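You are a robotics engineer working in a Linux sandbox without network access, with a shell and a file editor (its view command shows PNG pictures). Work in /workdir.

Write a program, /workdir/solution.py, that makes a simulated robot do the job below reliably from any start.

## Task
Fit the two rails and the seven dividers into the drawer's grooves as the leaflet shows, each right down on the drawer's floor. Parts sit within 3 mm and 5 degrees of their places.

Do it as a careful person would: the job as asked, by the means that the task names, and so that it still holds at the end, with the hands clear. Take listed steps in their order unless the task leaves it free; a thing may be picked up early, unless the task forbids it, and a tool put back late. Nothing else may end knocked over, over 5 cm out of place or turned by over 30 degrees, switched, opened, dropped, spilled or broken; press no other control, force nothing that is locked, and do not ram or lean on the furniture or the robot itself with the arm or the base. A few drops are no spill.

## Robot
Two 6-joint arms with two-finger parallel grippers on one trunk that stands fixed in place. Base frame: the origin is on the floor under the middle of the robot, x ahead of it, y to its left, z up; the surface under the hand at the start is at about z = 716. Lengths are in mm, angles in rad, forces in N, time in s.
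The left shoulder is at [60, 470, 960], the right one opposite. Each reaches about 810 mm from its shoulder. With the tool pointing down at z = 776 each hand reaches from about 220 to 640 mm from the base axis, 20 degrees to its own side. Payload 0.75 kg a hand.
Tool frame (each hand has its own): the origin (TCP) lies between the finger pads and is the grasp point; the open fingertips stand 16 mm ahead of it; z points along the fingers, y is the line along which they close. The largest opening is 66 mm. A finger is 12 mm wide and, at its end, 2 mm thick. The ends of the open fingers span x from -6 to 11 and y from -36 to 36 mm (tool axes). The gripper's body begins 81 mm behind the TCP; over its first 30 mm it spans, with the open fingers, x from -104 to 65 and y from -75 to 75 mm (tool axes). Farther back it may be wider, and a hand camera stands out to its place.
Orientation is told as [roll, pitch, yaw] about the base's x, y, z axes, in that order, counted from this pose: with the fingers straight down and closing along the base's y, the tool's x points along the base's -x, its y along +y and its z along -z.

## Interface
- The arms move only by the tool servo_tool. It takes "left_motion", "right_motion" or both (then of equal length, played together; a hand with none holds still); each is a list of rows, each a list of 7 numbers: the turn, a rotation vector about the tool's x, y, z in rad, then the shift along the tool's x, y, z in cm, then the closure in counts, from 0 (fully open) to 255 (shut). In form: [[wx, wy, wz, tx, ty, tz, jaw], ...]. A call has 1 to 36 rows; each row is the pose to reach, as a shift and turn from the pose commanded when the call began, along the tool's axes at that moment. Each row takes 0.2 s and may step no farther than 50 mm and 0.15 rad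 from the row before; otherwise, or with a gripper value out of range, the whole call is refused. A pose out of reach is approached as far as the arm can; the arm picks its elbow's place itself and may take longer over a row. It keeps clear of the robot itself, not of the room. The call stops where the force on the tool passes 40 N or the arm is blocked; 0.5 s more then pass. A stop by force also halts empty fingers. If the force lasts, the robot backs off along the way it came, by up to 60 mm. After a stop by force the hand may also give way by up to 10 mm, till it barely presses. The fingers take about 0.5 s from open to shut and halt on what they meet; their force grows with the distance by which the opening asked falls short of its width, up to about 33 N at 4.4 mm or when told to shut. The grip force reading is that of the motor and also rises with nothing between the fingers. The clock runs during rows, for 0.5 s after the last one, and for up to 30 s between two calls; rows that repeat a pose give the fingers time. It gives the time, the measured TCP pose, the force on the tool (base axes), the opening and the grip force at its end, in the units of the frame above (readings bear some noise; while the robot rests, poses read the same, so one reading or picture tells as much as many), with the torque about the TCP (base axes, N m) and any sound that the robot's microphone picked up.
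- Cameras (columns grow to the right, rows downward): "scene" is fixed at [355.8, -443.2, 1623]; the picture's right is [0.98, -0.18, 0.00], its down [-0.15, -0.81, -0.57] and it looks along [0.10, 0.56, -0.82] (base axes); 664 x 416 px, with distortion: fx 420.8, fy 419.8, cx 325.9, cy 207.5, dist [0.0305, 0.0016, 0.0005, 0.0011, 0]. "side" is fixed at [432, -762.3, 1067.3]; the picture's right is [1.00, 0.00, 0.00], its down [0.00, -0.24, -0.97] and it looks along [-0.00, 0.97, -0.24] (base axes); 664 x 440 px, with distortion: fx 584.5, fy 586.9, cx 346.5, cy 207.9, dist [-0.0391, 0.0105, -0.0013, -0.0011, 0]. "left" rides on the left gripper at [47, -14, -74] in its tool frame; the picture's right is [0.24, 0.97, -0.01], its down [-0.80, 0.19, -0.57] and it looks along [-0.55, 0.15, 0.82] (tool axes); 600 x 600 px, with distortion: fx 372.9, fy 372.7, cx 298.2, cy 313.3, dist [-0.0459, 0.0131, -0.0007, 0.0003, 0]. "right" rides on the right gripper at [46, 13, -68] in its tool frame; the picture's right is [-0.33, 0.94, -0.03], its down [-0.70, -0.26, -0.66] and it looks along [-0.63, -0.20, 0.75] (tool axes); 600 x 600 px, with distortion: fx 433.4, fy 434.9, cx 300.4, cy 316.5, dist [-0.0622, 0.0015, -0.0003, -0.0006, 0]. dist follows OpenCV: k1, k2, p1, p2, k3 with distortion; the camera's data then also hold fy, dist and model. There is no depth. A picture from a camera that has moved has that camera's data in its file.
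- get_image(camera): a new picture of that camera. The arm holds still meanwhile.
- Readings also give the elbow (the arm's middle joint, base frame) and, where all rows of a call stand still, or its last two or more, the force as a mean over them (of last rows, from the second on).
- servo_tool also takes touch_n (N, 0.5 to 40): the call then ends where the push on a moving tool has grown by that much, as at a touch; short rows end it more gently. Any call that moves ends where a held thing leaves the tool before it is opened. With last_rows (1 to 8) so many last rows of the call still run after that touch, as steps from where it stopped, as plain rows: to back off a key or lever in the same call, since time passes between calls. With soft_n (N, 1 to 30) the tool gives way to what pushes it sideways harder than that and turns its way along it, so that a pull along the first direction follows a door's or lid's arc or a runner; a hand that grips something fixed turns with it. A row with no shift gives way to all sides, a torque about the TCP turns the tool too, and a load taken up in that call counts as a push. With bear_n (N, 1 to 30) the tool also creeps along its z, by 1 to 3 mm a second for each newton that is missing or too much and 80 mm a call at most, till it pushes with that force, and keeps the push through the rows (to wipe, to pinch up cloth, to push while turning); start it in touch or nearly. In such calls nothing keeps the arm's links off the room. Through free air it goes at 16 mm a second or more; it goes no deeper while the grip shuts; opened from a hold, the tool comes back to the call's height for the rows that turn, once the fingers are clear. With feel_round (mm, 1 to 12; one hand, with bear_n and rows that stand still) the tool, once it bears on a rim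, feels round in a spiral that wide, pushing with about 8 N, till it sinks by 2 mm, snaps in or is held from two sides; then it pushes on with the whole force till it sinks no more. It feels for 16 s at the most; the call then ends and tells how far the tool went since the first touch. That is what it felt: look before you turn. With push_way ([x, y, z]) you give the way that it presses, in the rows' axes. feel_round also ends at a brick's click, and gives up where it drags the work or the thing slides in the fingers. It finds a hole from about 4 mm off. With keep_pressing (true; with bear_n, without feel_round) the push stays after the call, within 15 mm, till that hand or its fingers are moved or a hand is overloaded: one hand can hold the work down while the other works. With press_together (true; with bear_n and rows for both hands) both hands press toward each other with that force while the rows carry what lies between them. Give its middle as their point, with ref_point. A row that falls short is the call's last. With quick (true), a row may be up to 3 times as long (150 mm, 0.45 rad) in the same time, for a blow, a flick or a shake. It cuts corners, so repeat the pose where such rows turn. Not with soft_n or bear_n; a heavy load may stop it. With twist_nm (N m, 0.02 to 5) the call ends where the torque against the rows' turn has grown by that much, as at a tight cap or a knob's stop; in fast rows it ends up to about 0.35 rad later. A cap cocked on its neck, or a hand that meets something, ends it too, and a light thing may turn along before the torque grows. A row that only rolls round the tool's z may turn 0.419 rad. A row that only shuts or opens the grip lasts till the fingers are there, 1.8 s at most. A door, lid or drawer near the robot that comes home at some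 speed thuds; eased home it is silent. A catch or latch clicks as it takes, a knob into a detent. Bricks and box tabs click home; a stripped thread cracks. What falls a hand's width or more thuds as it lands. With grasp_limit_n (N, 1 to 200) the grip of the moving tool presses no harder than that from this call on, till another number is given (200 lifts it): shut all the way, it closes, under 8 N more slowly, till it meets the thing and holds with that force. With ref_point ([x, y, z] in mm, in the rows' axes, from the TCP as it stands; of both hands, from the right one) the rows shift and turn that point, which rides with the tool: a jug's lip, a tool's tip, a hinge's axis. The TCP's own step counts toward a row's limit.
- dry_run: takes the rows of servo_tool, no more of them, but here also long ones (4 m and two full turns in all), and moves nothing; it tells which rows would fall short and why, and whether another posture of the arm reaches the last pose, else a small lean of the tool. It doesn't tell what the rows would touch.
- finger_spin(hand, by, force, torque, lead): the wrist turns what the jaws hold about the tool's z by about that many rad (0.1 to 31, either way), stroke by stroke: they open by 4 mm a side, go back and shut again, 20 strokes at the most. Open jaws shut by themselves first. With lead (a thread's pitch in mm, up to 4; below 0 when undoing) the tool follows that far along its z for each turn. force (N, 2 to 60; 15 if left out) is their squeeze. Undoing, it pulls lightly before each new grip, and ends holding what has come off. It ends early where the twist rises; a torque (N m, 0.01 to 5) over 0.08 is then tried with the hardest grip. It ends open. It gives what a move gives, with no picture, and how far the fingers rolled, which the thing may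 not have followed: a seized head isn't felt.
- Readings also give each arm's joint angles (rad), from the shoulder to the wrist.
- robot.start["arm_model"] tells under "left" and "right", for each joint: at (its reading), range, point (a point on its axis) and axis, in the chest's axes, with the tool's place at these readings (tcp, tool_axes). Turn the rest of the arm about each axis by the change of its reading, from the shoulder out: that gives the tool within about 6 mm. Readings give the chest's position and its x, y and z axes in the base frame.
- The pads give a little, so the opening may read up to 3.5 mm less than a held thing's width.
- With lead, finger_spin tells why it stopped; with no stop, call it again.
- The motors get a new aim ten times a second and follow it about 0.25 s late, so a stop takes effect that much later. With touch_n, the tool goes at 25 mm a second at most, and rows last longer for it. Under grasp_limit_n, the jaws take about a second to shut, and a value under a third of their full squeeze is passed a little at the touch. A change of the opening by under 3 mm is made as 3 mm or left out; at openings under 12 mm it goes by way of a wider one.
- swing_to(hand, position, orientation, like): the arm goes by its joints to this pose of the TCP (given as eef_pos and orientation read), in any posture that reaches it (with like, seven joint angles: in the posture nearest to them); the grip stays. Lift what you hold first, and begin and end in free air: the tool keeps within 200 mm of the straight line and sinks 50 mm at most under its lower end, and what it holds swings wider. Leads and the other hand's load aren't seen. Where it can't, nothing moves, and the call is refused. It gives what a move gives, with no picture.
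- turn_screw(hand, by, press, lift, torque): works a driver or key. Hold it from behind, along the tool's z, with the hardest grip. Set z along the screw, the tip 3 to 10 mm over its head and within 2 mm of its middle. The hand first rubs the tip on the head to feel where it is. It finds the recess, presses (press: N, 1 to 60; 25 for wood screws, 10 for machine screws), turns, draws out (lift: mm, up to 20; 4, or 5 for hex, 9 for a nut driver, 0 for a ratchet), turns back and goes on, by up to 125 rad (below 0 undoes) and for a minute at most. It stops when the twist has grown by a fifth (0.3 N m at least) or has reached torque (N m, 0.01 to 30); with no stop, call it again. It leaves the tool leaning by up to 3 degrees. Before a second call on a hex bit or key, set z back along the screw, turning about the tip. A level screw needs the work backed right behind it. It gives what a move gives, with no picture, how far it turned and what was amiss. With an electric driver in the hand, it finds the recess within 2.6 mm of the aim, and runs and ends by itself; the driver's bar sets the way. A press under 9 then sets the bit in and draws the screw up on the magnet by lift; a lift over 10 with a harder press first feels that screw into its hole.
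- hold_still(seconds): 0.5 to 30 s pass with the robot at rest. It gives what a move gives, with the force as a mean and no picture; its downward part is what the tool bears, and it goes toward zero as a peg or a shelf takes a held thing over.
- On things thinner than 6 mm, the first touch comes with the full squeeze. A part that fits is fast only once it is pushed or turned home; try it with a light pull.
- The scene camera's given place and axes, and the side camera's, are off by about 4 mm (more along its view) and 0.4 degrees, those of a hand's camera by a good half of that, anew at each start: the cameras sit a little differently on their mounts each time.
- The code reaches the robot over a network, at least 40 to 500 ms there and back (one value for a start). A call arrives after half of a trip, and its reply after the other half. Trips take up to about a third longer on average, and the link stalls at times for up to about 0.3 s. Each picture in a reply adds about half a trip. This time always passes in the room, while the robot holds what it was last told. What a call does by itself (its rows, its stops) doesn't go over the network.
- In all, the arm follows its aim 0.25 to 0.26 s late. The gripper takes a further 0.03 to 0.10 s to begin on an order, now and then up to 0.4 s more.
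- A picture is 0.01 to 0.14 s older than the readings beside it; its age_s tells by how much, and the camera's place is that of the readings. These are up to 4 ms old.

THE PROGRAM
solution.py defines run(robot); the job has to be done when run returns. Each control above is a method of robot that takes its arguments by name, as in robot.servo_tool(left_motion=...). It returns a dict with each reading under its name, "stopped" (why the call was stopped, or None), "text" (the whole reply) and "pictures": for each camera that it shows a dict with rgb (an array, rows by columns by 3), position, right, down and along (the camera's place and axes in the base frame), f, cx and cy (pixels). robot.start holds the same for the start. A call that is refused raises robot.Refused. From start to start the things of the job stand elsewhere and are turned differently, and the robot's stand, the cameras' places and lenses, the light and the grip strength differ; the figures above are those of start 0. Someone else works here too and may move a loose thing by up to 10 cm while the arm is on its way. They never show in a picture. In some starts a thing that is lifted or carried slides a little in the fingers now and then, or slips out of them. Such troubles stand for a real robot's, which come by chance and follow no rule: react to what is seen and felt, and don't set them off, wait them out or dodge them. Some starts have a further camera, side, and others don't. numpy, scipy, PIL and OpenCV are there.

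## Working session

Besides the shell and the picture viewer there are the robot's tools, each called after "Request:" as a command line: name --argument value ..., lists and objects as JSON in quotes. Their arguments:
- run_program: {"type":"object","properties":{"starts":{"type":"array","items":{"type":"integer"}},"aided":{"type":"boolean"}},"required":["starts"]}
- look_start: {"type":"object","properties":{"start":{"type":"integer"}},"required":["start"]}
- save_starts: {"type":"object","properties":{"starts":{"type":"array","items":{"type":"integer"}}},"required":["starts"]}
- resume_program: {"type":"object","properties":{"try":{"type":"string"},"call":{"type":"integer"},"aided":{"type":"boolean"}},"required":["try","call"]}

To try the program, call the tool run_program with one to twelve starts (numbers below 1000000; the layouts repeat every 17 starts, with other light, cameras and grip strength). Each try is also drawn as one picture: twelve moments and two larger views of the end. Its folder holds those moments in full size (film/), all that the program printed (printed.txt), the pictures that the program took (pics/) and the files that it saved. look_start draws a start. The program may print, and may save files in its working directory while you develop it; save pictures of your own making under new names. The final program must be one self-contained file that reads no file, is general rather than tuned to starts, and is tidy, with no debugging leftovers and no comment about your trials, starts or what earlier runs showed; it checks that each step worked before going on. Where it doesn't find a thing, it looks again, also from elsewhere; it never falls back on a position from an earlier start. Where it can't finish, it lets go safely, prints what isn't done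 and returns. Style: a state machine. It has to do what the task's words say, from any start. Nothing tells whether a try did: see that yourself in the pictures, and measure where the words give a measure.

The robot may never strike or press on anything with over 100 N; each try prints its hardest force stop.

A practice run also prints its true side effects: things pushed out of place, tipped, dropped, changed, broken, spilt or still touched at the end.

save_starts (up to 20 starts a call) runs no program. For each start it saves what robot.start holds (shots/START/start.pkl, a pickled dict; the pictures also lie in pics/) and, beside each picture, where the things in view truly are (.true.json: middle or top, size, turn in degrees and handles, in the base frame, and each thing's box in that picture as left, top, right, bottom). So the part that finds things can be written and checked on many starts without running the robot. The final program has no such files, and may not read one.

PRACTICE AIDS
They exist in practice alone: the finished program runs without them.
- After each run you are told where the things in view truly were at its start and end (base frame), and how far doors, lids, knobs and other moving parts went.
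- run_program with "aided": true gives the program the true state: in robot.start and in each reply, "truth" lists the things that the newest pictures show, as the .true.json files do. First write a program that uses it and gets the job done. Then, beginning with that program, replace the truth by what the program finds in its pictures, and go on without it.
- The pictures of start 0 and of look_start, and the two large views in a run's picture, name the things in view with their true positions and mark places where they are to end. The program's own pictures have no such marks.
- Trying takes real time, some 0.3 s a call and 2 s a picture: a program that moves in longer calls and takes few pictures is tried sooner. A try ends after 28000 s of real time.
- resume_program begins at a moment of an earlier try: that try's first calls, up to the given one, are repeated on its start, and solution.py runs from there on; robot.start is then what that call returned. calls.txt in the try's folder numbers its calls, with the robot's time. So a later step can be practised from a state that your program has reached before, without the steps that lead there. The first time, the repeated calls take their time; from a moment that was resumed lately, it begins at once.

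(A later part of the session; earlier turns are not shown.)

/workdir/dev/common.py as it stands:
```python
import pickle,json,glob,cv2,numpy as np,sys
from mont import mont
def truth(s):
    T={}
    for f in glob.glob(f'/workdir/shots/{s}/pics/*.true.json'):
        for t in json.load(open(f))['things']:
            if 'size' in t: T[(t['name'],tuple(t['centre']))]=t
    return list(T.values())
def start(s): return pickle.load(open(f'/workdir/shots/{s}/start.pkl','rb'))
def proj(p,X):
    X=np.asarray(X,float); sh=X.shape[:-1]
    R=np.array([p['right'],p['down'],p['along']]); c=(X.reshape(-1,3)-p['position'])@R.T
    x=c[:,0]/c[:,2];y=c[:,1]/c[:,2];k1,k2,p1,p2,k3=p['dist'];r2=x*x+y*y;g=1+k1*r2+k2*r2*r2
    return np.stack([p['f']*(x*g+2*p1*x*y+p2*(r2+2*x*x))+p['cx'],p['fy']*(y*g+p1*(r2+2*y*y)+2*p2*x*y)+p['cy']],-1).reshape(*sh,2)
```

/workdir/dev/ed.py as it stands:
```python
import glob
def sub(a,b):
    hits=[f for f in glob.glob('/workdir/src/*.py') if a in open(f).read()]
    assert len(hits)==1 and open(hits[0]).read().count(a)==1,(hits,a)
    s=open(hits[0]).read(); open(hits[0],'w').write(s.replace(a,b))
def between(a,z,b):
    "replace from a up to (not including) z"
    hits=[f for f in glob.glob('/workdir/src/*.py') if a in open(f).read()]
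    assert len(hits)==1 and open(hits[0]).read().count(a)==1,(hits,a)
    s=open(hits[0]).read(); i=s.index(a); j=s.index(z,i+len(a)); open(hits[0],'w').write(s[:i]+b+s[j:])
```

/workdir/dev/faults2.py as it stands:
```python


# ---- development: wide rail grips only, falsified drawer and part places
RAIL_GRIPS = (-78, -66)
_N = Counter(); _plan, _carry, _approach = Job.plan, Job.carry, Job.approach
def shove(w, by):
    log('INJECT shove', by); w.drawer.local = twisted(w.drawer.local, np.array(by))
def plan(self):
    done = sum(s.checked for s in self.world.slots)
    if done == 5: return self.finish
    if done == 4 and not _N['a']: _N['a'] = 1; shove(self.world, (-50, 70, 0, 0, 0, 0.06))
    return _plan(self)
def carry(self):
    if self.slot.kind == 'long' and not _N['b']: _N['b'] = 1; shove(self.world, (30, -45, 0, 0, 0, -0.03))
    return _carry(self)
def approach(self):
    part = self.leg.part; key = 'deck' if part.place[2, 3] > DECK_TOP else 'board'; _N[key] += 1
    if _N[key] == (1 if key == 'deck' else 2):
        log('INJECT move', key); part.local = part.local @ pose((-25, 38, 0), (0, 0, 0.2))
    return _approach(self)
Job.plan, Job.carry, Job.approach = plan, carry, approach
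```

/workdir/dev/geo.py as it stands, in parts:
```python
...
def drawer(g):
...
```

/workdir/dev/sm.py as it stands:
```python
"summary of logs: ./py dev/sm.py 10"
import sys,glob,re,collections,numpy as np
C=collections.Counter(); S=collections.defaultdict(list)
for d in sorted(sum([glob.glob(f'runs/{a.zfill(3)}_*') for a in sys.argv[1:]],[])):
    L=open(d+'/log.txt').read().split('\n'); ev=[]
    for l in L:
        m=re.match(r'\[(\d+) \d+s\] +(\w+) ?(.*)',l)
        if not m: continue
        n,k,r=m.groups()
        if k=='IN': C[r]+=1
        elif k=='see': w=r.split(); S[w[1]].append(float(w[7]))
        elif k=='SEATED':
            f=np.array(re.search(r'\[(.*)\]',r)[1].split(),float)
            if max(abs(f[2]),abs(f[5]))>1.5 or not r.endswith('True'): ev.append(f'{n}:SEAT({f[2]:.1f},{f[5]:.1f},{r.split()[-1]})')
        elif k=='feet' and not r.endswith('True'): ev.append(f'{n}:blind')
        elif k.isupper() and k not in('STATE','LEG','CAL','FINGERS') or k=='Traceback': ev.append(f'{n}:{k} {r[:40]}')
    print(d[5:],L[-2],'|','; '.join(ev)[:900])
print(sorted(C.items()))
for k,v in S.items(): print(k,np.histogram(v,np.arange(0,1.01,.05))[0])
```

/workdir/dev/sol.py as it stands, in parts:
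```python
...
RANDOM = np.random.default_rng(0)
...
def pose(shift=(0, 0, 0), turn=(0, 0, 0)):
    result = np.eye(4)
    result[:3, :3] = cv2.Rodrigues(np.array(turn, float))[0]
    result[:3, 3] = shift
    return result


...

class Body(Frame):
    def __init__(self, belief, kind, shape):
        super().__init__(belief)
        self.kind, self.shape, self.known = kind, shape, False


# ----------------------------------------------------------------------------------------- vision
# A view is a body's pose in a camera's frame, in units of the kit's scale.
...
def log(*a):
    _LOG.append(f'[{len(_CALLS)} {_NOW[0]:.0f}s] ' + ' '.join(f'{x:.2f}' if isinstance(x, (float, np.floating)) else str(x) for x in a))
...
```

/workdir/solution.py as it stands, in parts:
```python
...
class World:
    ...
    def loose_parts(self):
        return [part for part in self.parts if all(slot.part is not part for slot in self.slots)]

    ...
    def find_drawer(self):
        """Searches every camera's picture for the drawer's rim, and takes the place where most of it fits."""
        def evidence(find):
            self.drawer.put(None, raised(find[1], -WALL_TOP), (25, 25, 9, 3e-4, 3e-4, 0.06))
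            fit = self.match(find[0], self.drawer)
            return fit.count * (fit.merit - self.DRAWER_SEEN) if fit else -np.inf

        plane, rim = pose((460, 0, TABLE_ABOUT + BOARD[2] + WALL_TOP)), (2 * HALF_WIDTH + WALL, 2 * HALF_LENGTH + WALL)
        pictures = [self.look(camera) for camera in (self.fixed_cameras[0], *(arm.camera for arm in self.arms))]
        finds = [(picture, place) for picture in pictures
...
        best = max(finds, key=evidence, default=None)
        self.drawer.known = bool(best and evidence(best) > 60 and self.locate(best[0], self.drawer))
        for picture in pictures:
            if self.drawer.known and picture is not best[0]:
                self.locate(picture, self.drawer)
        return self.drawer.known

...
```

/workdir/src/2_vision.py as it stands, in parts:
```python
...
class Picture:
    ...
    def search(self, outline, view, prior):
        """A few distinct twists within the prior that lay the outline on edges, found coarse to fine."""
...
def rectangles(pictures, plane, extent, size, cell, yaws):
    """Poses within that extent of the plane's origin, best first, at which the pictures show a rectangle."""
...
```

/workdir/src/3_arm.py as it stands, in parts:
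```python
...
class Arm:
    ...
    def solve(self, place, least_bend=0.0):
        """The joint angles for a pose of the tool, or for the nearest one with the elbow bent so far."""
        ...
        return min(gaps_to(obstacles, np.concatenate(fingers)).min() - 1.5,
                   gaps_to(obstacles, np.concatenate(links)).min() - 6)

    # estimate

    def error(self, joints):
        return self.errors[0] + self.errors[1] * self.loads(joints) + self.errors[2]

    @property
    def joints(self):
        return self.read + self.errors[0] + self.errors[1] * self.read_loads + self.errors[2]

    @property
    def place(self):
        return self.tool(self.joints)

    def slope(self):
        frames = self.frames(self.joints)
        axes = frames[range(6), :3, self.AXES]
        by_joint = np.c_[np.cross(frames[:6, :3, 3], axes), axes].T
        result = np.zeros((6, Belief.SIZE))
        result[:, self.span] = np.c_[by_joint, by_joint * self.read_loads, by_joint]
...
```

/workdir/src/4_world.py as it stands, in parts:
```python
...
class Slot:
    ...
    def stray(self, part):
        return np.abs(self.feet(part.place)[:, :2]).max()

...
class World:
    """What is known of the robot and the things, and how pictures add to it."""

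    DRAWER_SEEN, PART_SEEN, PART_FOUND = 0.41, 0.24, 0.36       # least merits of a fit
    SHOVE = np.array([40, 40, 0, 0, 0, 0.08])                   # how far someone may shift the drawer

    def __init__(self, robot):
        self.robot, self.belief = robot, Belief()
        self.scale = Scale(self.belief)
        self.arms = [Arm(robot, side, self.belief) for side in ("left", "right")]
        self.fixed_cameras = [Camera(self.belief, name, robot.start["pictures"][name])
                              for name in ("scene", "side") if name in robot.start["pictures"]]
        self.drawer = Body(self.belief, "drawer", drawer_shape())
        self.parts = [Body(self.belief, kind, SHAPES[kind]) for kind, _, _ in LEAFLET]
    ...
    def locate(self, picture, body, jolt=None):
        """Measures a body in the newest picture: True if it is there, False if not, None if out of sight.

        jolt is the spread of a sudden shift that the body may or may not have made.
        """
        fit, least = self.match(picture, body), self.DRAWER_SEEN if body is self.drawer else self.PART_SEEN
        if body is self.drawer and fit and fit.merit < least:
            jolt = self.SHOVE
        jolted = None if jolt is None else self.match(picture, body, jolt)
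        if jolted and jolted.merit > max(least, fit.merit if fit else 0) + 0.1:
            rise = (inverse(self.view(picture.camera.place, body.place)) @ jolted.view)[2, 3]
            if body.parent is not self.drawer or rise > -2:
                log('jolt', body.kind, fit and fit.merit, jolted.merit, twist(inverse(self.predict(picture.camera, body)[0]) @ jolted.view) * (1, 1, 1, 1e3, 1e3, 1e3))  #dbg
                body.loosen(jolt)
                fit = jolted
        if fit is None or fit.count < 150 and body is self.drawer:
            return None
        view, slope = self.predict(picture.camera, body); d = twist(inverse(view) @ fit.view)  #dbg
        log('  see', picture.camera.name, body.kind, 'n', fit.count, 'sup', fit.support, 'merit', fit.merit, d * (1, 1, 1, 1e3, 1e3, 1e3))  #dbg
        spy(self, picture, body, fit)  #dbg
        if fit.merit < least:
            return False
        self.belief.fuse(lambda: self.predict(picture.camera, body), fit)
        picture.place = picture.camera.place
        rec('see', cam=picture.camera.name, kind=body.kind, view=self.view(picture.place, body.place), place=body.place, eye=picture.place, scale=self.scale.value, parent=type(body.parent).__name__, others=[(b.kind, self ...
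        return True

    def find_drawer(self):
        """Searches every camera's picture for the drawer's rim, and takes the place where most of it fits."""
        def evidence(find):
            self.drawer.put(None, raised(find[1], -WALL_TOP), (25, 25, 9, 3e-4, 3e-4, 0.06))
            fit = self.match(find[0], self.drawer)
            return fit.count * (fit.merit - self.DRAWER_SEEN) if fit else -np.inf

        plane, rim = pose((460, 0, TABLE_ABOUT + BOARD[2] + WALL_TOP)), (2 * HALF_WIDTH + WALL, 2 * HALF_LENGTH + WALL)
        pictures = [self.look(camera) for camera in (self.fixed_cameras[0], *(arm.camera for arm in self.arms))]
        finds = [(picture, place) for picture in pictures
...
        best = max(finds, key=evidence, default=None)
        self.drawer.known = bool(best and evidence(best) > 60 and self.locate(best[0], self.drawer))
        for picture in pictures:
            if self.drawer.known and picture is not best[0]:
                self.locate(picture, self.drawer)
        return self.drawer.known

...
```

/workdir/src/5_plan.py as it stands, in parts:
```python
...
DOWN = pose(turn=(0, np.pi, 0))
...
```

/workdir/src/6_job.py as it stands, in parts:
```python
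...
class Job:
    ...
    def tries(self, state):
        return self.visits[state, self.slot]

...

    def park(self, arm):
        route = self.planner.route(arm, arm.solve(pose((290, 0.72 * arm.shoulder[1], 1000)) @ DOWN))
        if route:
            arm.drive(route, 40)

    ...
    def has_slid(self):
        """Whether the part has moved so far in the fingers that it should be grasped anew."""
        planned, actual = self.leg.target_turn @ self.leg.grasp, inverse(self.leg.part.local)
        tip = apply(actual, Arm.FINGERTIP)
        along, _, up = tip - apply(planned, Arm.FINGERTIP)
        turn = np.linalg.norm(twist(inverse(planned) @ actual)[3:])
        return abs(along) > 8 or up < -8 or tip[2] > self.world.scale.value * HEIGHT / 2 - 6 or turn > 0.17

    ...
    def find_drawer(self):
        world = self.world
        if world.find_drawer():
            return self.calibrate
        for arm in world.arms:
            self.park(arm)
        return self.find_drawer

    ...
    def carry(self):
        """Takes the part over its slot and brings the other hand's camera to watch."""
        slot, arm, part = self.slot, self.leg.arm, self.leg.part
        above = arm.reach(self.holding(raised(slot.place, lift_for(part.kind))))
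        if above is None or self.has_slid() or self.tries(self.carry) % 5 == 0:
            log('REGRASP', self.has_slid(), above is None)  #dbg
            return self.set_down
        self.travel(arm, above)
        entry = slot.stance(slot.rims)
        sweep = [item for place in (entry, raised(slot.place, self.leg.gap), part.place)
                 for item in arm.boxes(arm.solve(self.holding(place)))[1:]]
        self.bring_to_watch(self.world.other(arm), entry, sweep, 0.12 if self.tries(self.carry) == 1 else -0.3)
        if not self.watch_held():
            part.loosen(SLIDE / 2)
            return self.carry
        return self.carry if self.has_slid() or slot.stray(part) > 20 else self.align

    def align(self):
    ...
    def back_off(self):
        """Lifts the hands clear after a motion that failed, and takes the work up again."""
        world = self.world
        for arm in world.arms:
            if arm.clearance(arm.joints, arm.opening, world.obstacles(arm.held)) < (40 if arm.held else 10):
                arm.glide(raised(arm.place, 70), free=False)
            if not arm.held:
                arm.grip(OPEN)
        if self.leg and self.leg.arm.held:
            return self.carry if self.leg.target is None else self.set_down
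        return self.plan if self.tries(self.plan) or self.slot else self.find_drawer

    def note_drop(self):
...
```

```bash
cd /workdir && ./lg 16 16 331 392 all | grep "see\|jolt\|STATE" | cut -c1-150 | head -50; cat > dev/gl.py <<'E'
import glob,re,sys,numpy as np,collections
M=collections.defaultdict(list)
for r in sys.argv[1:]:
  for f in sorted(glob.glob(f'/workdir/runs/{int(r):03d}_*/log.txt')):
    st=None
    for l in open(f):
        m=re.search(r'STATE (\w+)',l)
        if m: st=m[1]
        m=re.search(r'^\[(\d+).*see (\w+) (\w+) n (\d+) sup (\S+) merit (\S+)',l)
        if m and st in('approach','pick') and m[3]!='drawer': M[st,m[3]=='rail'].append((float(m[6]),float(m[5]),int(m[4]),f[14:-8],m[1]))
for k,v in M.items():
    v.sort(); print(k,len(v),np.histogram([x[0] for x in v],np.arange(0,1.01,.05))[0]); print('   ',v[:5])
E
./py dev/gl.py 11 12 14
```

```text
[331 802s] see right drawer n 2210 sup 0.77 merit 0.73 [-0.5 -0.52 0.5 0.24 0.01 -0.82]
[331 802s] see right rail n 646 sup 0.70 merit 0.64 [-0.04 0.05 -0.24 -1.26 0.65 0.15]
[331 802s] see right rail n 692 sup 0.50 merit 0.42 [ 0.04 -0.03 0.11 1.25 0.92 0.52]
[331 802s] see right long n 661 sup 0.59 merit 0.57 [-0.28 0.39 0.22 3.27 -1.29 1.55]
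[331 802s] STATE plan long divider in groove 5
[331 802s] STATE approach short divider in groove 1
[333 810s] see right short n 369 sup 0.59 merit 0.38 [ 1.08 1.57 -0.01 0.26 -0.2 -35.98]
[333 810s] STATE pick short divider in groove 1
[338 820s] see right short n 449 sup 0.64 merit 0.42 [ 0.35 0.71 -0.32 2.79 -0.83 -5.41]
[339 823s] STATE back_off short divider in groove 1
[343 828s] STATE plan short divider in groove 1
[343 828s] STATE approach short divider in groove 1
[345 834s] see right short n 375 sup 0.63 merit 0.42 [-0.34 0.07 -0.3 2.92 -0.28 -7.73]
[345 834s] STATE pick short divider in groove 1
[350 844s] see right short n 450 sup 0.64 merit 0.42 [-0.59 0.63 0.25 0.48 0.13 2.05]
[351 847s] STATE back_off short divider in groove 1
[355 852s] STATE plan short divider in groove 1
[355 852s] STATE approach short divider in groove 1
[357 858s] see right short n 392 sup 0.64 merit 0.45 [-0.56 0.38 -0.21 2.73 -0.67 -0. ]
[357 858s] STATE pick short divider in groove 1
[362 867s] see right short n 535 sup 0.54 merit 0.38 [-1. -0.04 0.58 -0.41 0.32 1.21]
[363 870s] STATE back_off short divider in groove 1
[367 876s] STATE plan short divider in groove 1
[367 876s] STATE approach short divider in groove 1
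[369 882s] see right short n 404 sup 0.62 merit 0.45 [ 0.82 0.07 -0.17 2.23 -0.97 -0.26]
[369 882s] STATE pick short divider in groove 1
[374 891s] see right short n 532 sup 0.55 merit 0.38 [-1.19 -0.04 0.55 0.61 0.11 1.82]
[375 894s] STATE back_off short divider in groove 1
[379 900s] STATE plan short divider in groove 1
[379 900s] STATE approach short divider in groove 1
[381 906s] see right short n 393 sup 0.41 merit 0.35 [ 3.68 -6.97 -0.14 -1.03 -0.81 13.53]
[381 906s] STATE pick short divider in groove 1
[386 916s] see right short n 405 sup 0.31 merit 0.25 [-0.05 -1.9 -0.08 -0.39 0.19 -0.6 ]
[392 930s] STATE survey short divider in groove 1
('approach', True) 94 [ 0  0  0  0  0  0  1  6 10 21 19 15 12  7  3  0  0  0  0  0]
    [(0.34, 0.4, 891, '014_start155', '47'), (0.36, 0.38, 968, '011_start107', '86'), (0.38, 0.4, 896, '014_start151', '103'), (0.38, 0.4, 941, '012_start104', '47'), (0.38, 0.41, 777, '011_start106', '116')]
('pick', True) 94 [ 0  0  0  0  0  2  3  4 11 15 10 26 14  9  0  0  0  0  0  0]
    [(0.26, 0.3, 587, '014_start152', '50'), (0.29, 0.33, 677, '014_start151', '106'), (0.33, 0.42, 796, '014_start152', '107'), (0.35, 0.42, 566, '014_start151', '50'), (0.35, 0.49, 688, '014_start157', '50')]
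('approach', False) 328 [ 0  0  0  0  0  0  0  2 15 22 47 70 42 65 31 22 11  0  1  0]
    [(0.37, 0.38, 420, '011_start110', '319'), (0.39, 0.39, 474, '011_start110', '371'), (0.4, 0.42, 423, '014_start152', '317'), (0.41, 0.41, 539, '011_start118', '144'), (0.41, 0.42, 424, '014_start152', '356')]
('pick', False) 328 [ 0  0  0  0  0  1  1  0 13 20 30 52 54 71 31 29 22  2  2  0]
    [(0.27, 0.27, 401, '014_start158', '231'), (0.33, 0.34, 397, '014_start151', '247'), (0.41, 0.41, 437, '014_start152', '167'), (0.41, 0.42, 416, '014_start152', '360'), (0.41, 0.42, 513, '012_start115', '480')]
```

```bash
cd /workdir && ./py - <<'E'
from ed import *
sub('''        if body is self.drawer and fit and fit.merit < least:
            jolt = self.SHOVE
''','')
sub('''    SHOVE = np.array([40, 40, 0, 0, 0, 0.08])                   # how far someone may shift the drawer
''','')
sub('''        if fit.merit < least:
            return False
''','''        body.misses = body.misses + 1 if fit.merit < least else 0
        if body.misses:
            return False
''')
sub('''class Body(Frame):
    def __init__(self, belief, kind, shape):
        super().__init__(belief)
        self.kind, self.shape, self.known = kind, shape, False
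''','''class Body(Frame):
    """The drawer or a part; misses counts the latest pictures that should have shown it and did not."""

    def __init__(self, belief, kind, shape):
        super().__init__(belief)
        self.kind, self.shape, self.known, self.misses = kind, shape, False, 0
''')
sub('''        finds = [(picture, place) for picture in pictures
                 for place in itertools.islice(rectangles([picture], plane, (240, 330), rim, 5, np.arange(-0.7, 0.7, 0.03)), 4)]
''','''        yaws = np.arange(-0.7, 0.7, 0.03)
        finds = [(picture, place) for picture in pictures
                 for place in itertools.islice(rectangles([picture], plane, (240, 330), rim, 5, yaws), 4)]
''')
sub('''    def find_drawer(self):
        """Searches every''','''    @property
    def drawer_lost(self):
        return not self.drawer.known or self.drawer.misses > 1

    def find_drawer(self):
        """Searches every''')
sub('''        world = self.world
        self.slot = slot = next((slot for slot in world.slots if not slot.checked), None)
''','''        world = self.world
        if world.drawer_lost:
            return self.find_drawer
        self.slot = slot = next((slot for slot in world.slots if not slot.checked), None)
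''')
sub('''        if above is None or self.has_slid() or self.tries(self.carry) % 5 == 0:
''','''        if above is None or self.has_slid() or self.world.drawer_lost or self.tries(self.carry) % 5 == 0:
''')
sub('''        return self.carry if self.has_slid() or slot.stray(part) > 20 else self.align
''','''        return self.carry if self.has_slid() or self.world.drawer.misses else self.align
''')
sub('''        return self.plan if self.tries(self.plan) or self.slot else self.find_drawer
''','''        if self.slot and self.tries(self.back_off) > 1 and not world.drawer_lost:
            return self.survey
        return self.plan if self.tries(self.plan) or self.slot else self.find_drawer
''')
sub('''    def find_drawer(self):
        world = self.world
        if world.find_drawer():
            return self.calibrate
        for arm in world.arms:
            self.park(arm)
        return self.find_drawer
''','''    def find_drawer(self):
        """Looks for the drawer: first as the arms stand, then with them drawn aside to ever new places."""
        if self.tries(self.find_drawer) > 1 or self.slot:
            for arm in self.world.arms:
                self.park(arm, RANDOM.uniform((-30, -60, 0), (40, 60, 60)))
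        return self.calibrate if self.world.find_drawer() else self.find_drawer
''')
sub('''    def park(self, arm):
        route = self.planner.route(arm, arm.solve(pose((290, 0.72 * arm.shoulder[1], 1000)) @ DOWN))
''','''    def park(self, arm, shift=(0, 0, 0)):
        route = self.planner.route(arm, arm.solve(pose(np.add(shift, (290, 0.72 * arm.shoulder[1], 1000))) @ DOWN))
''')
E
./build; grep -h "see [a-z]* drawer" runs/01[124]*/log.txt | awk '{print $11, $7}' | sort -n | head -30 | tr '\n' ';'; echo; for f in runs/01[124]*/log.txt; do grep "see [a-z]* drawer\|STATE" $f | awk -v f=$f '/STATE/{st=$4} /drawer n/{ if ($11<0.41) {c++; print f, $1, st, $4, $11, "run", c} else c=0}'; done | cut -c6-
```

```text
1807 solution.py
0.29 169;0.31 169;0.31 387;0.31 432;0.32 150;0.33 197;0.33 308;0.34 280;0.35 1342;0.35 254;0.36 169;0.36 214;0.36 299;0.36 536;0.37 422;0.37 576;0.38 203;0.38 248;0.38 366;0.38 507;0.39 162;0.40 226;0.40 323;0.40 392;0.40 402;0.41 1039;0.42 1147;0.42 159;0.42 1997;0.42 211;
011_start107/log.txt [284 lower left 0.38 run 1
011_start109/log.txt [164 align right 0.40 run 1
011_start109/log.txt [170 enter right 0.40 run 1
011_start109/log.txt [174 enter right 0.35 run 1
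011_start109/log.txt [274 lower left 0.40 run 1
011_start109/log.txt [297 carry right 0.36 run 1
011_start110/log.txt [356 enter left 0.36 run 1
011_start116/log.txt [345 enter left 0.35 run 1
011_start118/log.txt [162 enter right 0.37 run 1
011_start118/log.txt [166 enter right 0.31 run 1
012_start104/log.txt [254 lower left 0.33 run 1
012_start115/log.txt [258 lower left 0.33 run 1
012_start117/log.txt [140 align right 0.38 run 1
012_start117/log.txt [147 enter_lead right 0.37 run 1
012_start117/log.txt [151 enter_tail right 0.34 run 1
012_start117/log.txt [259 carry right 0.31 run 1
012_start135/log.txt [172 enter_tail right 0.29 run 1
014_start151/log.txt [173 enter_tail right 0.36 run 1
014_start151/log.txt [176 lower right 0.31 run 1
014_start151/log.txt [292 carry right 0.40 run 1
014_start151/log.txt [309 enter_tail right 0.39 run 1
014_start157/log.txt [184 lower right 0.38 run 1
014_start163/log.txt [90 enter_lead right 0.38 run 1
014_start163/log.txt [94 enter_tail right 0.36 run 1
014_start163/log.txt [97 lower right 0.32 run 1
```

```bash
cd /workdir && ./py - <<'E'
from ed import *
sub('''        plane, rim = pose((460, 0,''','''        for part in self.loose_parts():
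            part.known &= part.parent is not self.drawer
        plane, rim = pose((460, 0,''')
E
sed -i '/^RAIL_GRIPS/d' dev/faults2.py; ./build && ./py dev/mock.py 5 && cat dev/faults2.py >> solution.py && ./py -m py_compile solution.py && echo ok
```

```text
1809 solution.py
5: All parts are fitted.
   755 s cpu 37 r2l2.10D r2r0.58 r1l0.12 l2r1.61D l2l0.01 l5r0.02 s1r1.54D s1l0.03 s3r1.36 s5r0.05 m2r2.09D m2l0.56 m4r2.51
ok
```

Request:
run_program --starts '[2,8,9,11,12,15]' --aided true

```text
start 2: the program ran to its end; ended at 1064 s after 438 calls; force stops 0; side effects: none; picture: runs/017_start2/film.png
truly, at the start (base frame, mm): grooved rail middle [425.0, 308.0, 764.0], turned 178.0 degrees; grooved rail middle [411.0, 388.0, 764.0], turned 158.0 degrees; long divider middle [328.0, -171.0, 764.0], turned 88.0 degrees; long divider middle [326.0, -222.0, 764.0], turned 88.0 degrees; short divider middle [472.0, -176.0, 764.0], turned -92.0 degrees; short divider middle [470.0, -227.0, 764.0], turned 88.0 degrees; short divider middle [477.0, -293.0, 764.0], turned 88.0 degrees; medium divider middle [324.0, -273.0, 764.0], turned 88.0 degrees; medium divider middle [307.0, -307.0, 764.0], turned 99.0 degrees; cutlery drawer middle [416.0, 75.0, 788.0], turned -92.0 degrees; drawer job board middle [415.0, 53.0, 740.0], turned -92.0 degrees; drawer leaflet middle [687.0, 43.0, 930.0], turned -92.0 degrees; drawer leaflet riser middle [688.0, 43.0, 762.0], turned -92.0 degrees
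truly, at the end (base frame, mm): grooved rail middle [456.0, 51.0, 774.0], turned -92.0 degrees; grooved rail middle [392.0, 53.0, 774.0], turned 88.0 degrees; long divider middle [345.0, 102.0, 774.0], turned -93.0 degrees; long divider middle [339.0, -37.0, 774.0], turned 88.0 degrees; short divider middle [428.0, 145.0, 774.0], turned 88.0 degrees; short divider middle [470.0, -227.0, 764.0], turned 88.0 degrees; short divider middle [477.0, -293.0, 764.0], turned 88.0 degrees; medium divider middle [324.0, -273.0, 764.0], turned 88.0 degrees; medium divider middle [307.0, -307.0, 764.0], turned 99.0 degrees; cutlery drawer middle [416.0, 75.0, 788.0], turned -92.0 degrees; drawer job board middle [415.0, 53.0, 740.0], turned -92.0 degrees; work light middle [107.0, -607.0, 896.0], turned -46.0 degrees
truly, parts that move: work light switch turns from -25 (shut) to 25 (open) degrees: 25 at the start, 25 to 25 on the way, 25 at the end
Not done: short divider in groove 3, short divider in groove 5, medium divider in groove 2, medium divider in groove 4

start 8: the program ran to its end; ended at 1028 s after 426 calls; force stops 0; side effects: none; picture: runs/017_start8/film.png
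truly, at the start (base frame, mm): grooved rail middle [347.0, 306.0, 759.0], turned -169.0 degrees; grooved rail middle [344.0, 381.0, 759.0], turned -150.0 degrees; long divider middle [363.0, -200.0, 759.0], turned 101.0 degrees; long divider middle [369.0, -229.0, 759.0], turned 88.0 degrees; short divider middle [509.0, -172.0, 759.0], turned 101.0 degrees; short divider middle [513.0, -245.0, 759.0], turned 102.0 degrees; short divider middle [538.0, -292.0, 759.0], turned 109.0 degrees; medium divider middle [383.0, -304.0, 759.0], turned 101.0 degrees; medium divider middle [398.0, -371.0, 759.0], turned 99.0 degrees; cutlery drawer middle [394.0, 68.0, 783.0], turned -79.0 degrees; drawer job board middle [398.0, 46.0, 734.0], turned -79.0 degrees; drawer leaflet middle [665.0, 99.0, 923.0], turned -79.0 degrees; drawer leaflet riser middle [666.0, 99.0, 755.0], turned -79.0 degrees
truly, at the end (base frame, mm): grooved rail middle [438.0, 54.0, 768.0], turned 101.0 degrees; grooved rail middle [374.0, 41.0, 768.0], turned 101.0 degrees; long divider middle [343.0, -62.0, 768.0], turned 101.0 degrees; long divider middle [315.0, 79.0, 768.0], turned 101.0 degrees; short divider middle [509.0, -172.0, 759.0], turned 101.0 degrees; short divider middle [513.0, -245.0, 759.0], turned 102.0 degrees; short divider middle [388.0, 142.0, 768.0], turned -78.0 degrees; medium divider middle [383.0, -304.0, 759.0], turned 101.0 degrees; medium divider middle [398.0, -371.0, 759.0], turned 99.0 degrees; cutlery drawer middle [394.0, 68.0, 783.0], turned -79.0 degrees; drawer job board middle [398.0, 46.0, 734.0], turned -79.0 degrees; work light middle [249.0, -667.0, 889.0], turned -33.0 degrees
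truly, parts that move: work light switch turns from -25 (shut) to 25 (open) degrees: 25 at the start, 25 to 25 on the way, 25 at the end
Not done: short divider in groove 3, short divider in groove 5, medium divider in groove 2, medium divider in groove 4

start 9: the program ran to its end; ended at 696 s after 270 calls; force stops 0; side effects: dv long1 is still touched; picture: runs/017_start9/film.png
truly, at the start (base frame, mm): grooved rail middle [351.0, 292.0, 754.0], turned -176.0 degrees; grooved rail middle [341.0, 369.0, 754.0], turned 169.0 degrees; long divider middle [305.0, -195.0, 754.0], turned 94.0 degrees; long divider middle [308.0, -246.0, 754.0], turned 94.0 degrees; short divider middle [448.0, -186.0, 754.0], turned 94.0 degrees; short divider middle [452.0, -236.0, 754.0], turned 94.0 degrees; short divider middle [447.0, -266.0, 754.0], turned 111.0 degrees; medium divider middle [311.0, -297.0, 754.0], turned 94.0 degrees; medium divider middle [315.0, -348.0, 754.0], turned 94.0 degrees; cutlery drawer middle [367.0, 59.0, 777.0], turned -86.0 degrees; drawer job board middle [368.0, 37.0, 730.0], turned -86.0 degrees; drawer leaflet middle [640.0, 81.0, 920.0], turned -86.0 degrees; drawer leaflet riser middle [642.0, 81.0, 752.0], turned -86.0 degrees
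truly, at the end (base frame, mm): grooved rail middle [408.0, 39.0, 763.0], turned 94.0 degrees; grooved rail middle [345.0, 35.0, 763.0], turned 94.0 degrees; long divider middle [65.0, 0.0, 856.0], turned 31.0 degrees; long divider middle [308.0, -246.0, 754.0], turned 94.0 degrees; short divider middle [448.0, -186.0, 754.0], turned 94.0 degrees; short divider middle [452.0, -237.0, 754.0], turned 94.0 degrees; short divider middle [447.0, -266.0, 754.0], turned 111.0 degrees; medium divider middle [311.0, -297.0, 754.0], turned 94.0 degrees; medium divider middle [315.0, -348.0, 754.0], turned 94.0 degrees; cutlery drawer middle [367.0, 59.0, 777.0], turned -86.0 degrees; drawer job board middle [368.0, 37.0, 730.0], turned -86.0 degrees; drawer leaflet middle [640.0, 81.0, 920.0], turned -86.0 degrees
Not done: long divider in groove 2, long divider in groove 5, short divider in groove 1, short divider in groove 3, short divider in groove 5, medium divider in groove 2, medium divider in groove 4

start 11: the program ran to its end; ended at 1193 s after 439 calls; force stops 0; side effects: none; picture: runs/017_start11/film.png
truly, at the start (base frame, mm): grooved rail middle [389.0, 438.0, 762.0], turned -168.0 degrees; grooved rail middle [373.0, 510.0, 762.0], turned -168.0 degrees; long divider middle [416.0, -84.0, 762.0], turned 102.0 degrees; long divider middle [428.0, -138.0, 762.0], turned 102.0 degrees; short divider middle [567.0, -52.0, 762.0], turned 102.0 degrees; short divider middle [574.0, -129.0, 762.0], turned 118.0 degrees; short divider middle [590.0, -158.0, 762.0], turned 102.0 degrees; medium divider middle [449.0, -167.0, 762.0], turned 113.0 degrees; medium divider middle [465.0, -223.0, 762.0], turned 89.0 degrees; cutlery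 drawer middle [442.0, 194.0, 787.0], turned -78.0 degrees; drawer job board middle [447.0, 171.0, 736.0], turned -78.0 degrees; drawer leaflet middle [713.0, 229.0, 925.0], turned -78.0 degrees
truly, at the end (base frame, mm): grooved rail middle [488.0, 182.0, 772.0], turned 102.0 degrees; grooved rail middle [422.0, 168.0, 772.0], turned 102.0 degrees; long divider middle [360.0, 204.0, 772.0], turned -77.0 degrees; long divider middle [392.0, 59.0, 772.0], turned 103.0 degrees; short divider middle [566.0, -51.0, 762.0], turned 102.0 degrees; short divider middle [574.0, -129.0, 762.0], turned 117.0 degrees; short divider middle [434.0, 272.0, 772.0], turned -78.0 degrees; medium divider middle [449.0, -166.0, 762.0], turned 113.0 degrees; medium divider middle [465.0, -223.0, 762.0], turned 89.0 degrees; cutlery drawer middle [442.0, 195.0, 787.0], turned -78.0 degrees; work light battery release button middle [186.0, -642.0, 1037.0], slid to -0.0 (shut 0.0, open 3.0); work light battery middle [243.0, -665.0, 1037.0], turned -32.0 degrees; work light middle [313.0, -545.0, 891.0], turned -32.0 degrees; drawer job board middle [447.0, 172.0, 736.0], turned -78.0 degrees; drawer leaflet middle [713.0, 229.0, 925.0], turned -78.0 degrees
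truly, parts that move: work light battery release button slides from 0 (shut) to 3 (open) mm: -0 at the start, -0 to -0 on the way, -0 at the end; work light switch turns from -25 (shut) to 25 (open) degrees: 25 at the start, 25 to 25 on the way, 25 at the end
Not done: short divider in groove 3, short divider in groove 5, medium divider in groove 2, medium divider in groove 4

start 12: the program ran to its end; ended at 1076 s after 435 calls; force stops 0; side effects: none; picture: runs/017_start12/film.png
truly, at the start (base frame, mm): grooved rail middle [383.0, 396.0, 764.0], turned -169.0 degrees; grooved rail middle [370.0, 464.0, 764.0], turned -169.0 degrees; long divider middle [395.0, -91.0, 764.0], turned 101.0 degrees; long divider middle [405.0, -140.0, 764.0], turned 101.0 degrees; short divider middle [542.0, -80.0, 764.0], turned 94.0 degrees; short divider middle [552.0, -136.0, 764.0], turned 95.0 degrees; short divider middle [555.0, -164.0, 764.0], turned 101.0 degrees; medium divider middle [404.0, -169.0, 764.0], turned 112.0 degrees; medium divider middle [424.0, -240.0, 764.0], turned 101.0 degrees; cutlery drawer middle [426.0, 168.0, 787.0], turned -79.0 degrees; drawer job board middle [430.0, 146.0, 740.0], turned -79.0 degrees; drawer leaflet middle [691.0, 214.0, 930.0], turned -80.0 degrees
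truly, at the end (base frame, mm): grooved rail middle [469.0, 153.0, 774.0], turned 101.0 degrees; grooved rail middle [407.0, 141.0, 774.0], turned 101.0 degrees; long divider middle [351.0, 178.0, 774.0], turned -79.0 degrees; long divider middle [377.0, 42.0, 774.0], turned 101.0 degrees; short divider middle [422.0, 238.0, 774.0], turned -79.0 degrees; short divider middle [552.0, -136.0, 764.0], turned 95.0 degrees; short divider middle [555.0, -164.0, 764.0], turned 101.0 degrees; medium divider middle [404.0, -169.0, 764.0], turned 112.0 degrees; medium divider middle [424.0, -240.0, 764.0], turned 101.0 degrees; cutlery drawer middle [426.0, 168.0, 787.0], turned -79.0 degrees; work light middle [277.0, -566.0, 896.0], turned -33.0 degrees; work light battery release button middle [148.0, -659.0, 1042.0], slid to -0.0 (shut 0.0, open 3.0); drawer job board middle [430.0, 146.0, 740.0], turned -79.0 degrees; work light battery middle [203.0, -683.0, 1042.0], turned -33.0 degrees; drawer leaflet middle [691.0, 214.0, 930.0], turned -80.0 degrees
truly, parts that move: work light battery release button slides from 0 (shut) to 3 (open) mm: -0 at the start, -0 to -0 on the way, -0 at the end; work light switch turns from -25 (shut) to 25 (open) degrees: 25 at the start, 25 to 25 on the way, 25 at the end
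Not done: short divider in groove 3, short divider in groove 5, medium divider in groove 2, medium divider in groove 4

start 15: the program ran to its end; ended at 1155 s after 447 calls; force stops 0; side effects: none; picture: runs/017_start15/film.png
truly, at the start (base frame, mm): grooved rail middle [405.0, 279.0, 766.0], turned 173.0 degrees; grooved rail middle [415.0, 353.0, 766.0], turned 173.0 degrees; long divider middle [259.0, -223.0, 766.0], turned 83.0 degrees; long divider middle [239.0, -305.0, 766.0], turned 80.0 degrees; short divider middle [412.0, -242.0, 766.0], turned 83.0 degrees; short divider middle [405.0, -297.0, 766.0], turned 83.0 degrees; short divider middle [389.0, -373.0, 766.0], turned 77.0 degrees; medium divider middle [245.0, -332.0, 766.0], turned 83.0 degrees; medium divider middle [239.0, -386.0, 766.0], turned 83.0 degrees; cutlery drawer middle [375.0, 31.0, 791.0], turned -97.0 degrees; drawer job board middle [372.0, 8.0, 740.0], turned -97.0 degrees; drawer leaflet middle [642.0, -25.0, 929.0], turned -97.0 degrees; drawer leaflet riser middle [643.0, -25.0, 761.0], turned -97.0 degrees
truly, at the end (base frame, mm): grooved rail middle [415.0, 2.0, 776.0], turned -97.0 degrees; grooved rail middle [347.0, 10.0, 776.0], turned 83.0 degrees; long divider middle [301.0, 67.0, 776.0], turned 83.0 degrees; long divider middle [283.0, -81.0, 776.0], turned 83.0 degrees; short divider middle [394.0, 104.0, 776.0], turned -97.0 degrees; short divider middle [405.0, -296.0, 766.0], turned 83.0 degrees; short divider middle [389.0, -373.0, 766.0], turned 77.0 degrees; medium divider middle [245.0, -332.0, 766.0], turned 83.0 degrees; medium divider middle [239.0, -386.0, 766.0], turned 83.0 degrees; cutlery drawer middle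 [375.0, 31.0, 791.0], turned -97.0 degrees; drawer job board middle [372.0, 8.0, 740.0], turned -97.0 degrees
truly, parts that move: work light switch turns from -25 (shut) to 25 (open) degrees: 25 at the start, 25 to 25 on the way, 25 at the end
Not done: short divider in groove 3, short divider in groove 5, medium divider in groove 2, medium divider in groove 4
```

```bash
cd /workdir && ./py dev/sm.py 17 | head -6 | cut -c1-330; grep -n "INJECT shove" runs/017_start9/log.txt; ./lg 17 9 150 215 all | grep -v viewpoint | cut -c1-160 | head -70
```

```text
017_start11 [439 1193s] real 1759.22 cpu 185.99 | 77:INJECT move board; 79:UNSEEN at approach; 155:INJECT move deck; 158:UNSEEN at approach; 180:INJECT shove (30, -45, 0, 0, 0, -0.03); 184:REGRASP False False; 313:INJECT shove (-50, 70, 0, 0, 0, 0.06); 323:EMPTY 
017_start12 [435 1076s] real 1617.93 cpu 181.78 | 78:INJECT move board; 80:UNSEEN at approach; 153:INJECT move deck; 156:UNSEEN at approach; 176:INJECT shove (30, -45, 0, 0, 0, -0.03); 180:REGRASP False False; 313:INJECT shove (-50, 70, 0, 0, 0, 0.06); 320:UNSEEN before pick
017_start15 [447 1154s] real 1733.38 cpu 194.70 | 79:SEAT(1.9,0.2,True); 79:INJECT move board; 81:UNSEEN at approach; 143:INJECT shove (30, -45, 0, 0, 0, -0.03); 148:REGRASP False False; 192:INJECT move deck; 194:UNSEEN at approach; 277:LEADOUT long; 305:INJECT shove (-50, 70, 0, 0, 0, 0.06); 312:UNSEEN before pick; 414:LEADOUT 
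017_start2 [438 1064s] real 1611.38 cpu 181.70 | 82:INJECT move board; 84:UNSEEN at approach; 159:INJECT move deck; 162:UNSEEN at approach; 185:INJECT shove (30, -45, 0, 0, 0, -0.03); 189:REGRASP False False; 320:INJECT shove (-50, 70, 0, 0, 0, 0.06); 322:UNSEEN at approach
017_start8 [426 1028s] real 1598.89 cpu 196.41 | 77:INJECT move board; 79:UNSEEN at approach; 146:INJECT shove (30, -45, 0, 0, 0, -0.03); 151:REGRASP False False; 201:INJECT move deck; 203:UNSEEN at approach; 283:LEADOUT long; 310:INJECT shove (-50, 70, 0, 0, 0, 0.06); 312:UNSEEN at approach
017_start9 [270 696s] real 1183.45 cpu 215.32 | 78:STUCK 6.54 3.47; 106:INJECT move board; 108:UNSEEN at approach; 174:INJECT shove (30, -45, 0, 0, 0, -0.03); 179:REGRASP False False
271:[174 412s] INJECT shove (30, -45, 0, 0, 0, -0.03)
[152 347s] STATE check rail 1
[153 347s] see right drawer n 2286 sup 0.60 merit 0.60 [ 0.01 -0.02 -0. 0.08 0.02 0.04]
[153 347s] see right rail n 546 sup 0.57 merit 0.54 [-0. 0.01 -0.03 0. 0.02 0.04]
[153 347s] see right rail n 878 sup 0.82 merit 0.73 [ -0.14 -0.25 0.81 -22.53 -0.37 0.5 ]
[154 347s] see left drawer n 1374 sup 0.75 merit 0.75 [ 0.27 -0.02 -0.15 0.72 -1.85 0.48]
[154 347s] see left rail n 1088 sup 0.70 merit 0.62 [-0. -0.05 -0.02 0.98 -0.24 -0.23]
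[154 347s] see left rail n 1239 sup 0.48 merit 0.43 [-0.04 0.09 -0.03 7.73 -0.86 0.97]
[154 347s] SEATED rail 1 [-0.12 -0.75 0.57 -0.12 -0.34 0.9 ] True
[154 347s] STATE plan rail 1
[154 347s] STATE survey long divider in groove 2
[156 354s] see right drawer n 888 sup 0.79 merit 0.71 [-1.19 2.43 4.35 5.2 -1.91 2.55]
[158 359s] see right drawer n 576 sup 0.75 merit 0.70 [-2.29 0.8 1.09 1.23 -1.65 3.39]
[160 365s] see right drawer n 475 sup 0.71 merit 0.71 [-0.59 0.32 -0.23 0.86 1.85 -0.78]
[163 375s] see right drawer n 964 sup 0.83 merit 0.80 [-1.4 1.28 2.58 4.15 0.99 1.66]
[165 383s] see right drawer n 351 sup 0.66 merit 0.63 [-0.08 -1.84 -2.41 -2.83 1.19 -1.56]
[165 383s] cand long 758.71 0.79 [ 309.5 -191.88 756.99] 0.07 free TAKEN
[165 383s] cand long 704.70 0.71 [ 309.27 -192.05 756.99] 0.08 
[165 383s] cand medium 608.53 0.71 [ 317.71 -191.5 757. ] 0.07 
[165 383s] cand medium 573.98 0.72 [ 320.07 -344.38 757.2 ] -3.07 free TAKEN
[165 383s] cand long 573.06 0.70 [ 312.91 -242.95 757.06] 0.07 free TAKEN
[165 383s] cand medium 541.62 0.68 [ 301.48 -192.5 756.98] 0.07 
[165 383s] cand medium 535.19 0.71 [ 319.36 -344.51 757.2 ] 0.08 
[165 383s] cand short 509.42 0.73 [ 327.07 -190.62 757.01] 0.08 
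[165 383s] cand short 481.16 0.73 [ 452.75 -181.7 757.12] 0.07 free TAKEN
[165 383s] cand short 471.42 0.76 [ 452.6 -181.73 757.12] -3.08 
[165 383s] cand short 456.64 0.72 [ 451.62 -262.11 757.23] 0.35 free TAKEN
[165 383s] cand medium 447.21 0.65 [ 316.81 -293.5 757.13] 0.07 free TAKEN
[165 383s] cand short 422.86 0.68 [ 292.25 -193.19 756.98] -3.06 
[165 383s] cand short 413.49 0.70 [ 456.73 -232.39 757.19] 0.06 free TAKEN
[165 383s] STATE plan long divider in groove 2
[165 383s] LEG long divider in groove 2 right 0.17 grasp [ 0. 0. -2.86 0. -0.24 0. ] from [ 309.5 -191.88 756.99] to slot gap 0
[165 383s] STATE approach long divider in groove 2
[168 399s] see right long n 404 sup 0.86 merit 0.83 [-0.68 0.02 0.39 0.06 -0.03 1.29]
[168 399s] STATE pick long divider in groove 2
[171 404s] see right long n 314 sup 0.78 merit 0.73 [ 0.19 -0.47 0.3 0.19 -0.06 -0.59]
[172 408s] grasp miss [-0.45 0.66 1.07 -6. -0.18 1.78]
[173 410s] width 4.70
[174 412s] STATE carry long divider in groove 2
[174 412s] INJECT shove (30, -45, 0, 0, 0, -0.03)
[178 430s] see left drawer n 1868 sup 0.08 merit 0.07 [-0.93 -1.32 0.91 -2.24 0.46 -2.05]
[178 430s] see left rail n 523 sup 0.07 merit 0.04 [ 0.08 3.04 -1.26 4.33 -1.47 -3.74]
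[178 430s] see left rail n 511 sup 0.08 merit 0.01 [ 1.4 -3.87 -1.49 -0.99 -2.27 5.19]
[178 430s] see left long n 254 sup 0.53 merit 0.53 [ -0.8 0.09 -1.04 0.34 -11.48 0.73]
[179 430s] see right drawer n 271 sup 0.02 merit 0.02 [-0.13 0.54 0.03 1.13 0.12 0.51]
[179 430s] see right rail n 110 sup 0.08 merit -0.50 [ 0.25 0.3 -0.21 0.54 -0.1 0.7 ]
[179 430s] see right rail n 1277 sup 0.17 merit -0.13 [-0.24 1.01 -2.68 -8.72 5.34 7.15]
[179 430s] see right long n 237 sup 0.73 merit 0.67 [ 0.69 -0.06 1.86 -4.57 2.05 -0.73]
[179 430s] feet [ 3.49 -1.23 74.8 3.48 -1.75 76.09] over rims [19.1 29.82] in hand [-1.28 -0.04 1.74 -4.2 -5.03 -0.1 ] True
[179 430s] STATE carry long divider in groove 2
[179 430s] REGRASP False False
[179 430s] STATE set_down long divider in groove 2
[181 439s] see right long n 236 sup 0.14 merit -0.61 [ 0.61 0.02 -0.36 -0.36 -1.78 -0.04]
[183 443s] see left long n 218 sup 0.84 merit 0.81 [ 0.05 0.86 -2.98 4.22 14.46 -4.95]
[184 443s] see right long n 235 sup 0.14 merit -0.58 [ 0.5 0.02 -0.17 -0.24 -0.98 -0.13]
[184 443s] in hand [-1.31 -0.11 0.72 -2.32 7.16 -1.93]
[188 453s] set down [ 0.3 -0.97 4.86 -3.48 -4.32 -1.21]
[193 461s] see right long n 464 sup 0.82 merit 0.81 [ 1.16 0.59 0.82 0.36 -1.15 7.04]
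[193 461s] STATE plan long divider in groove 2
[193 461s] STATE find_drawer long divider in groove 2
[198 474s] STATE find_drawer long divider in groove 2
[203 488s] STATE find_drawer long divider in groove 2
[208 503s] STATE find_drawer long divider in groove 2
[213 517s] STATE find_drawer long divider in groove 2
```

```bash
cd /workdir && ls runs/017_start9/pics | grep png | sed -n 85,110p | tr '\n' ' '; cat dev/ov.py | head -30; cat dev/mont.py | head; ./lg 17 9 66 80 all | grep -v viewpoint | cut -c1-160
```

```text
221_left.png 222_right.png 231_right.png 235_scene.png 236_left.png 237_right.png 240_scene.png 241_left.png 242_right.png 245_scene.png 246_left.png 247_right.png 250_scene.png 251_left.png 252_right.png 255_scene.png 256_left.png 257_right.png 260_scene.png 261_left.png 262_right.png 265_scene.png 266_left.png 267_right.png 270_scene.png 271_left.png from common import *
import sol
from sol import *
class Fake:
    def __init__(s,st): s.start=st
def rundir(r): return glob.glob(f'/workdir/runs/{r.split("_")[0].zfill(3)}_start{r.split("_")[1]}')[0]
class Run:
    def __init__(s,r):
        s.d=rundir(r); s.st,s.C=pickle.load(open(s.d+'/calls.pkl','rb')); s.R=pickle.load(open(s.d+'/rec.pkl','rb')); s.w=World(Fake(s.st))
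        s.cams={c.name:c for c in s.w.fixed_cameras+[a.camera for a in s.w.arms]}; s.sees=[(n,k) for t,n,k in s.R if t=='see']
        num=lambda f:int(f.split('/')[-1].split('_')[0]); s.files=dict(zip([i+1 for i,c in enumerate(s.C) if c[0]=='get_image'],sorted([f for f in glob.glob(s.d+'/pics/*.png') if num(f)],key=num)))
    def rgb(s,n): return cv2.imread(s.files[n])[:,:,::-1]
    def pic(s,n,k):
        cam=s.cams[k['cam']]; cam.parent=None; cam.local=k['eye']; cl=[]
        for a,(q,o,_) in zip(s.w.arms,k['arms']):
            f,l=a.clouds(q,o); cl+=f if a.side==cam.name else f+l
        return Picture(cam,s.rgb(n),cam.covered_by(cl))
    def shape(s,kind): return s.w.drawer.shape if kind=='drawer' else SHAPES[kind]
    def screens(s,k): return [(v,s.shape(kd).solids) for kd,v in k['others']]
def crop(p,shape,view,screens,label='',size=500,lines=True,box=None):
    o=p.outline(shape,view,screens,1.); uv=p.trace(o,view)[0]
    c=(uv.min(0)+uv.max(0))/2; r=max(np.ptp(uv,axis=0).max()/2+15,40)
    if box: c=p.camera.project(apply(view,box[:3])); r=box[3]
    z=size/(2*r); M=np.array([[z,0,size/2-z*c[0]],[0,z,size/2-z*c[1]]])
    im=cv2.warpAffine((255*(p.rgb[:,:,::-1]/255)**.7).astype(np.uint8),M,(size,size),flags=cv2.INTER_CUBIC)
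    if lines:
        for pts,col in((p.pixels,(255,0,0)),(uv,(0,255,0))):
            e=np.rint(pts*z+M[:,2]).astype(int); e=e[((e>=0)&(e<size)).all(1)]; im[e[:,1],e[:,0]]=col
    cv2.putText(im,label,(4,18),0,.55,(0,0,255),2); return im
if __name__=='__main__':
import sys,cv2,numpy as np
def mont(ims,cols,out,scale=1):
    ims=[cv2.resize(i,None,fx=scale,fy=scale,interpolation=cv2.INTER_AREA if scale<1 else cv2.INTER_CUBIC) for i in ims]
    H=max(i.shape[0] for i in ims);W=max(i.shape[1] for i in ims)
    ims=[cv2.copyMakeBorder(i,0,H-i.shape[0],0,W-i.shape[1],0) for i in ims]
    while len(ims)%cols: ims.append(np.zeros_like(ims[0]))
    cv2.imwrite(out,np.vstack([np.hstack(ims[r:r+cols]) for r in range(0,len(ims),cols)]))
[67 174s] see right drawer n 293 sup 0.64 merit 0.64 [ 0.01 -0.07 -0.07 -0.42 -0.36 -0.14]
[67 174s] see right rail n 1362 sup 0.71 merit 0.68 [ 0.46 -0.22 -0.64 -2.86 -0.36 -6.68]
[68 174s] see left drawer n 677 sup 0.55 merit 0.54 [ 0.49 0.08 -0.05 0.15 -1.4 -2.67]
[68 174s] see left rail n 646 sup 0.76 merit 0.61 [-0.13 -0.07 0.15 0.44 0.37 -2.07]
[68 174s] feet [ 1.35 -1.26 46.05 0.93 -1.71 61.55] over rims [-9.68 5.82] in hand [-1.55 0.05 0.23 -4.76 2.39 -3.15] True
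[68 174s] IN rail 0 0
[68 174s] STATE enter_tail rail 2
[69 178s] slid [-0.49 -1.3 46.22 -0.93 0.07 61.87]
[71 181s] see right drawer n 478 sup 0.70 merit 0.70 [-0.11 -0.02 -0.12 0.08 0.75 0.13]
[71 181s] see right rail n 1125 sup 0.77 merit 0.75 [ 0.31 -0.06 -0.15 0.35 -0.07 -4.74]
[72 181s] see left drawer n 553 sup 0.67 merit 0.66 [ 0.44 0.06 -0.03 0.22 -1.44 -2.49]
[72 181s] see left rail n 650 sup 0.80 merit 0.66 [-0.03 0.05 0.03 -0.21 0.24 -1.14]
[72 181s] feet [ 0.66 -0.71 35.85 0.62 0.1 40.83] over rims [-19.88 -14.9 ] in hand [-1.53 0.11 0.2 -4.01 3.17 -6.1 ] True
[72 181s] IN rail 1 0
[72 181s] STATE lower rail 2
[74 185s] see right drawer n 908 sup 0.61 merit 0.60 [ 0.15 -0.02 0.02 -0.16 -0.45 0.15]
[74 185s] see right rail n 928 sup 0.70 merit 0.68 [ 0.07 0.04 -0.16 0.63 0.63 -0.87]
[75 185s] see left drawer n 472 sup 0.69 merit 0.69 [-0.11 -0.07 -0.1 -0.08 0.28 -0.75]
[75 185s] see left rail n 648 sup 0.82 merit 0.67 [ 0.01 0.04 0.05 0.1 0.04 -0.57]
[75 185s] feet [ 0.49 -0.63 28.48 0.49 0.12 29.03] over rims [-27.26 -26.7 ] in hand [-1.57 0.15 0.05 -3.35 3.91 -7.14] True
[77 190s] see right drawer n 1159 sup 0.69 merit 0.69 [ 0.12 -0.02 0.01 0.12 -0.18 -0.12]
[77 190s] see right rail n 400 sup 0.69 merit 0.68 [ 0.51 -0.16 -0.08 -0.53 1.41 0.12]
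[78 190s] see left drawer n 185 sup 0.77 merit 0.77 [ 0.24 -0.12 0.1 -0.42 -0.71 -0.46]
[78 190s] jolt rail 0.42 0.54 [-1.23 -0.05 -3.7 3.23 59.04 -7.93]
[78 190s] see left rail n 632 sup 0.63 merit 0.54 [-1.23 -0.05 -3.7 3.23 59.04 -7.93]
[78 190s] feet [ -2.86 0.68 6.54 -3.47 -1.66 -11.88] over rims [-49.2 -67.61] in hand [ -2.59 0.09 -3.2 -0.18 66.4 -15.01] True
[78 190s] STUCK 6.54 3.47
[78 190s] STATE lift_out rail 2
[79 198s] STATE carry rail 2
```

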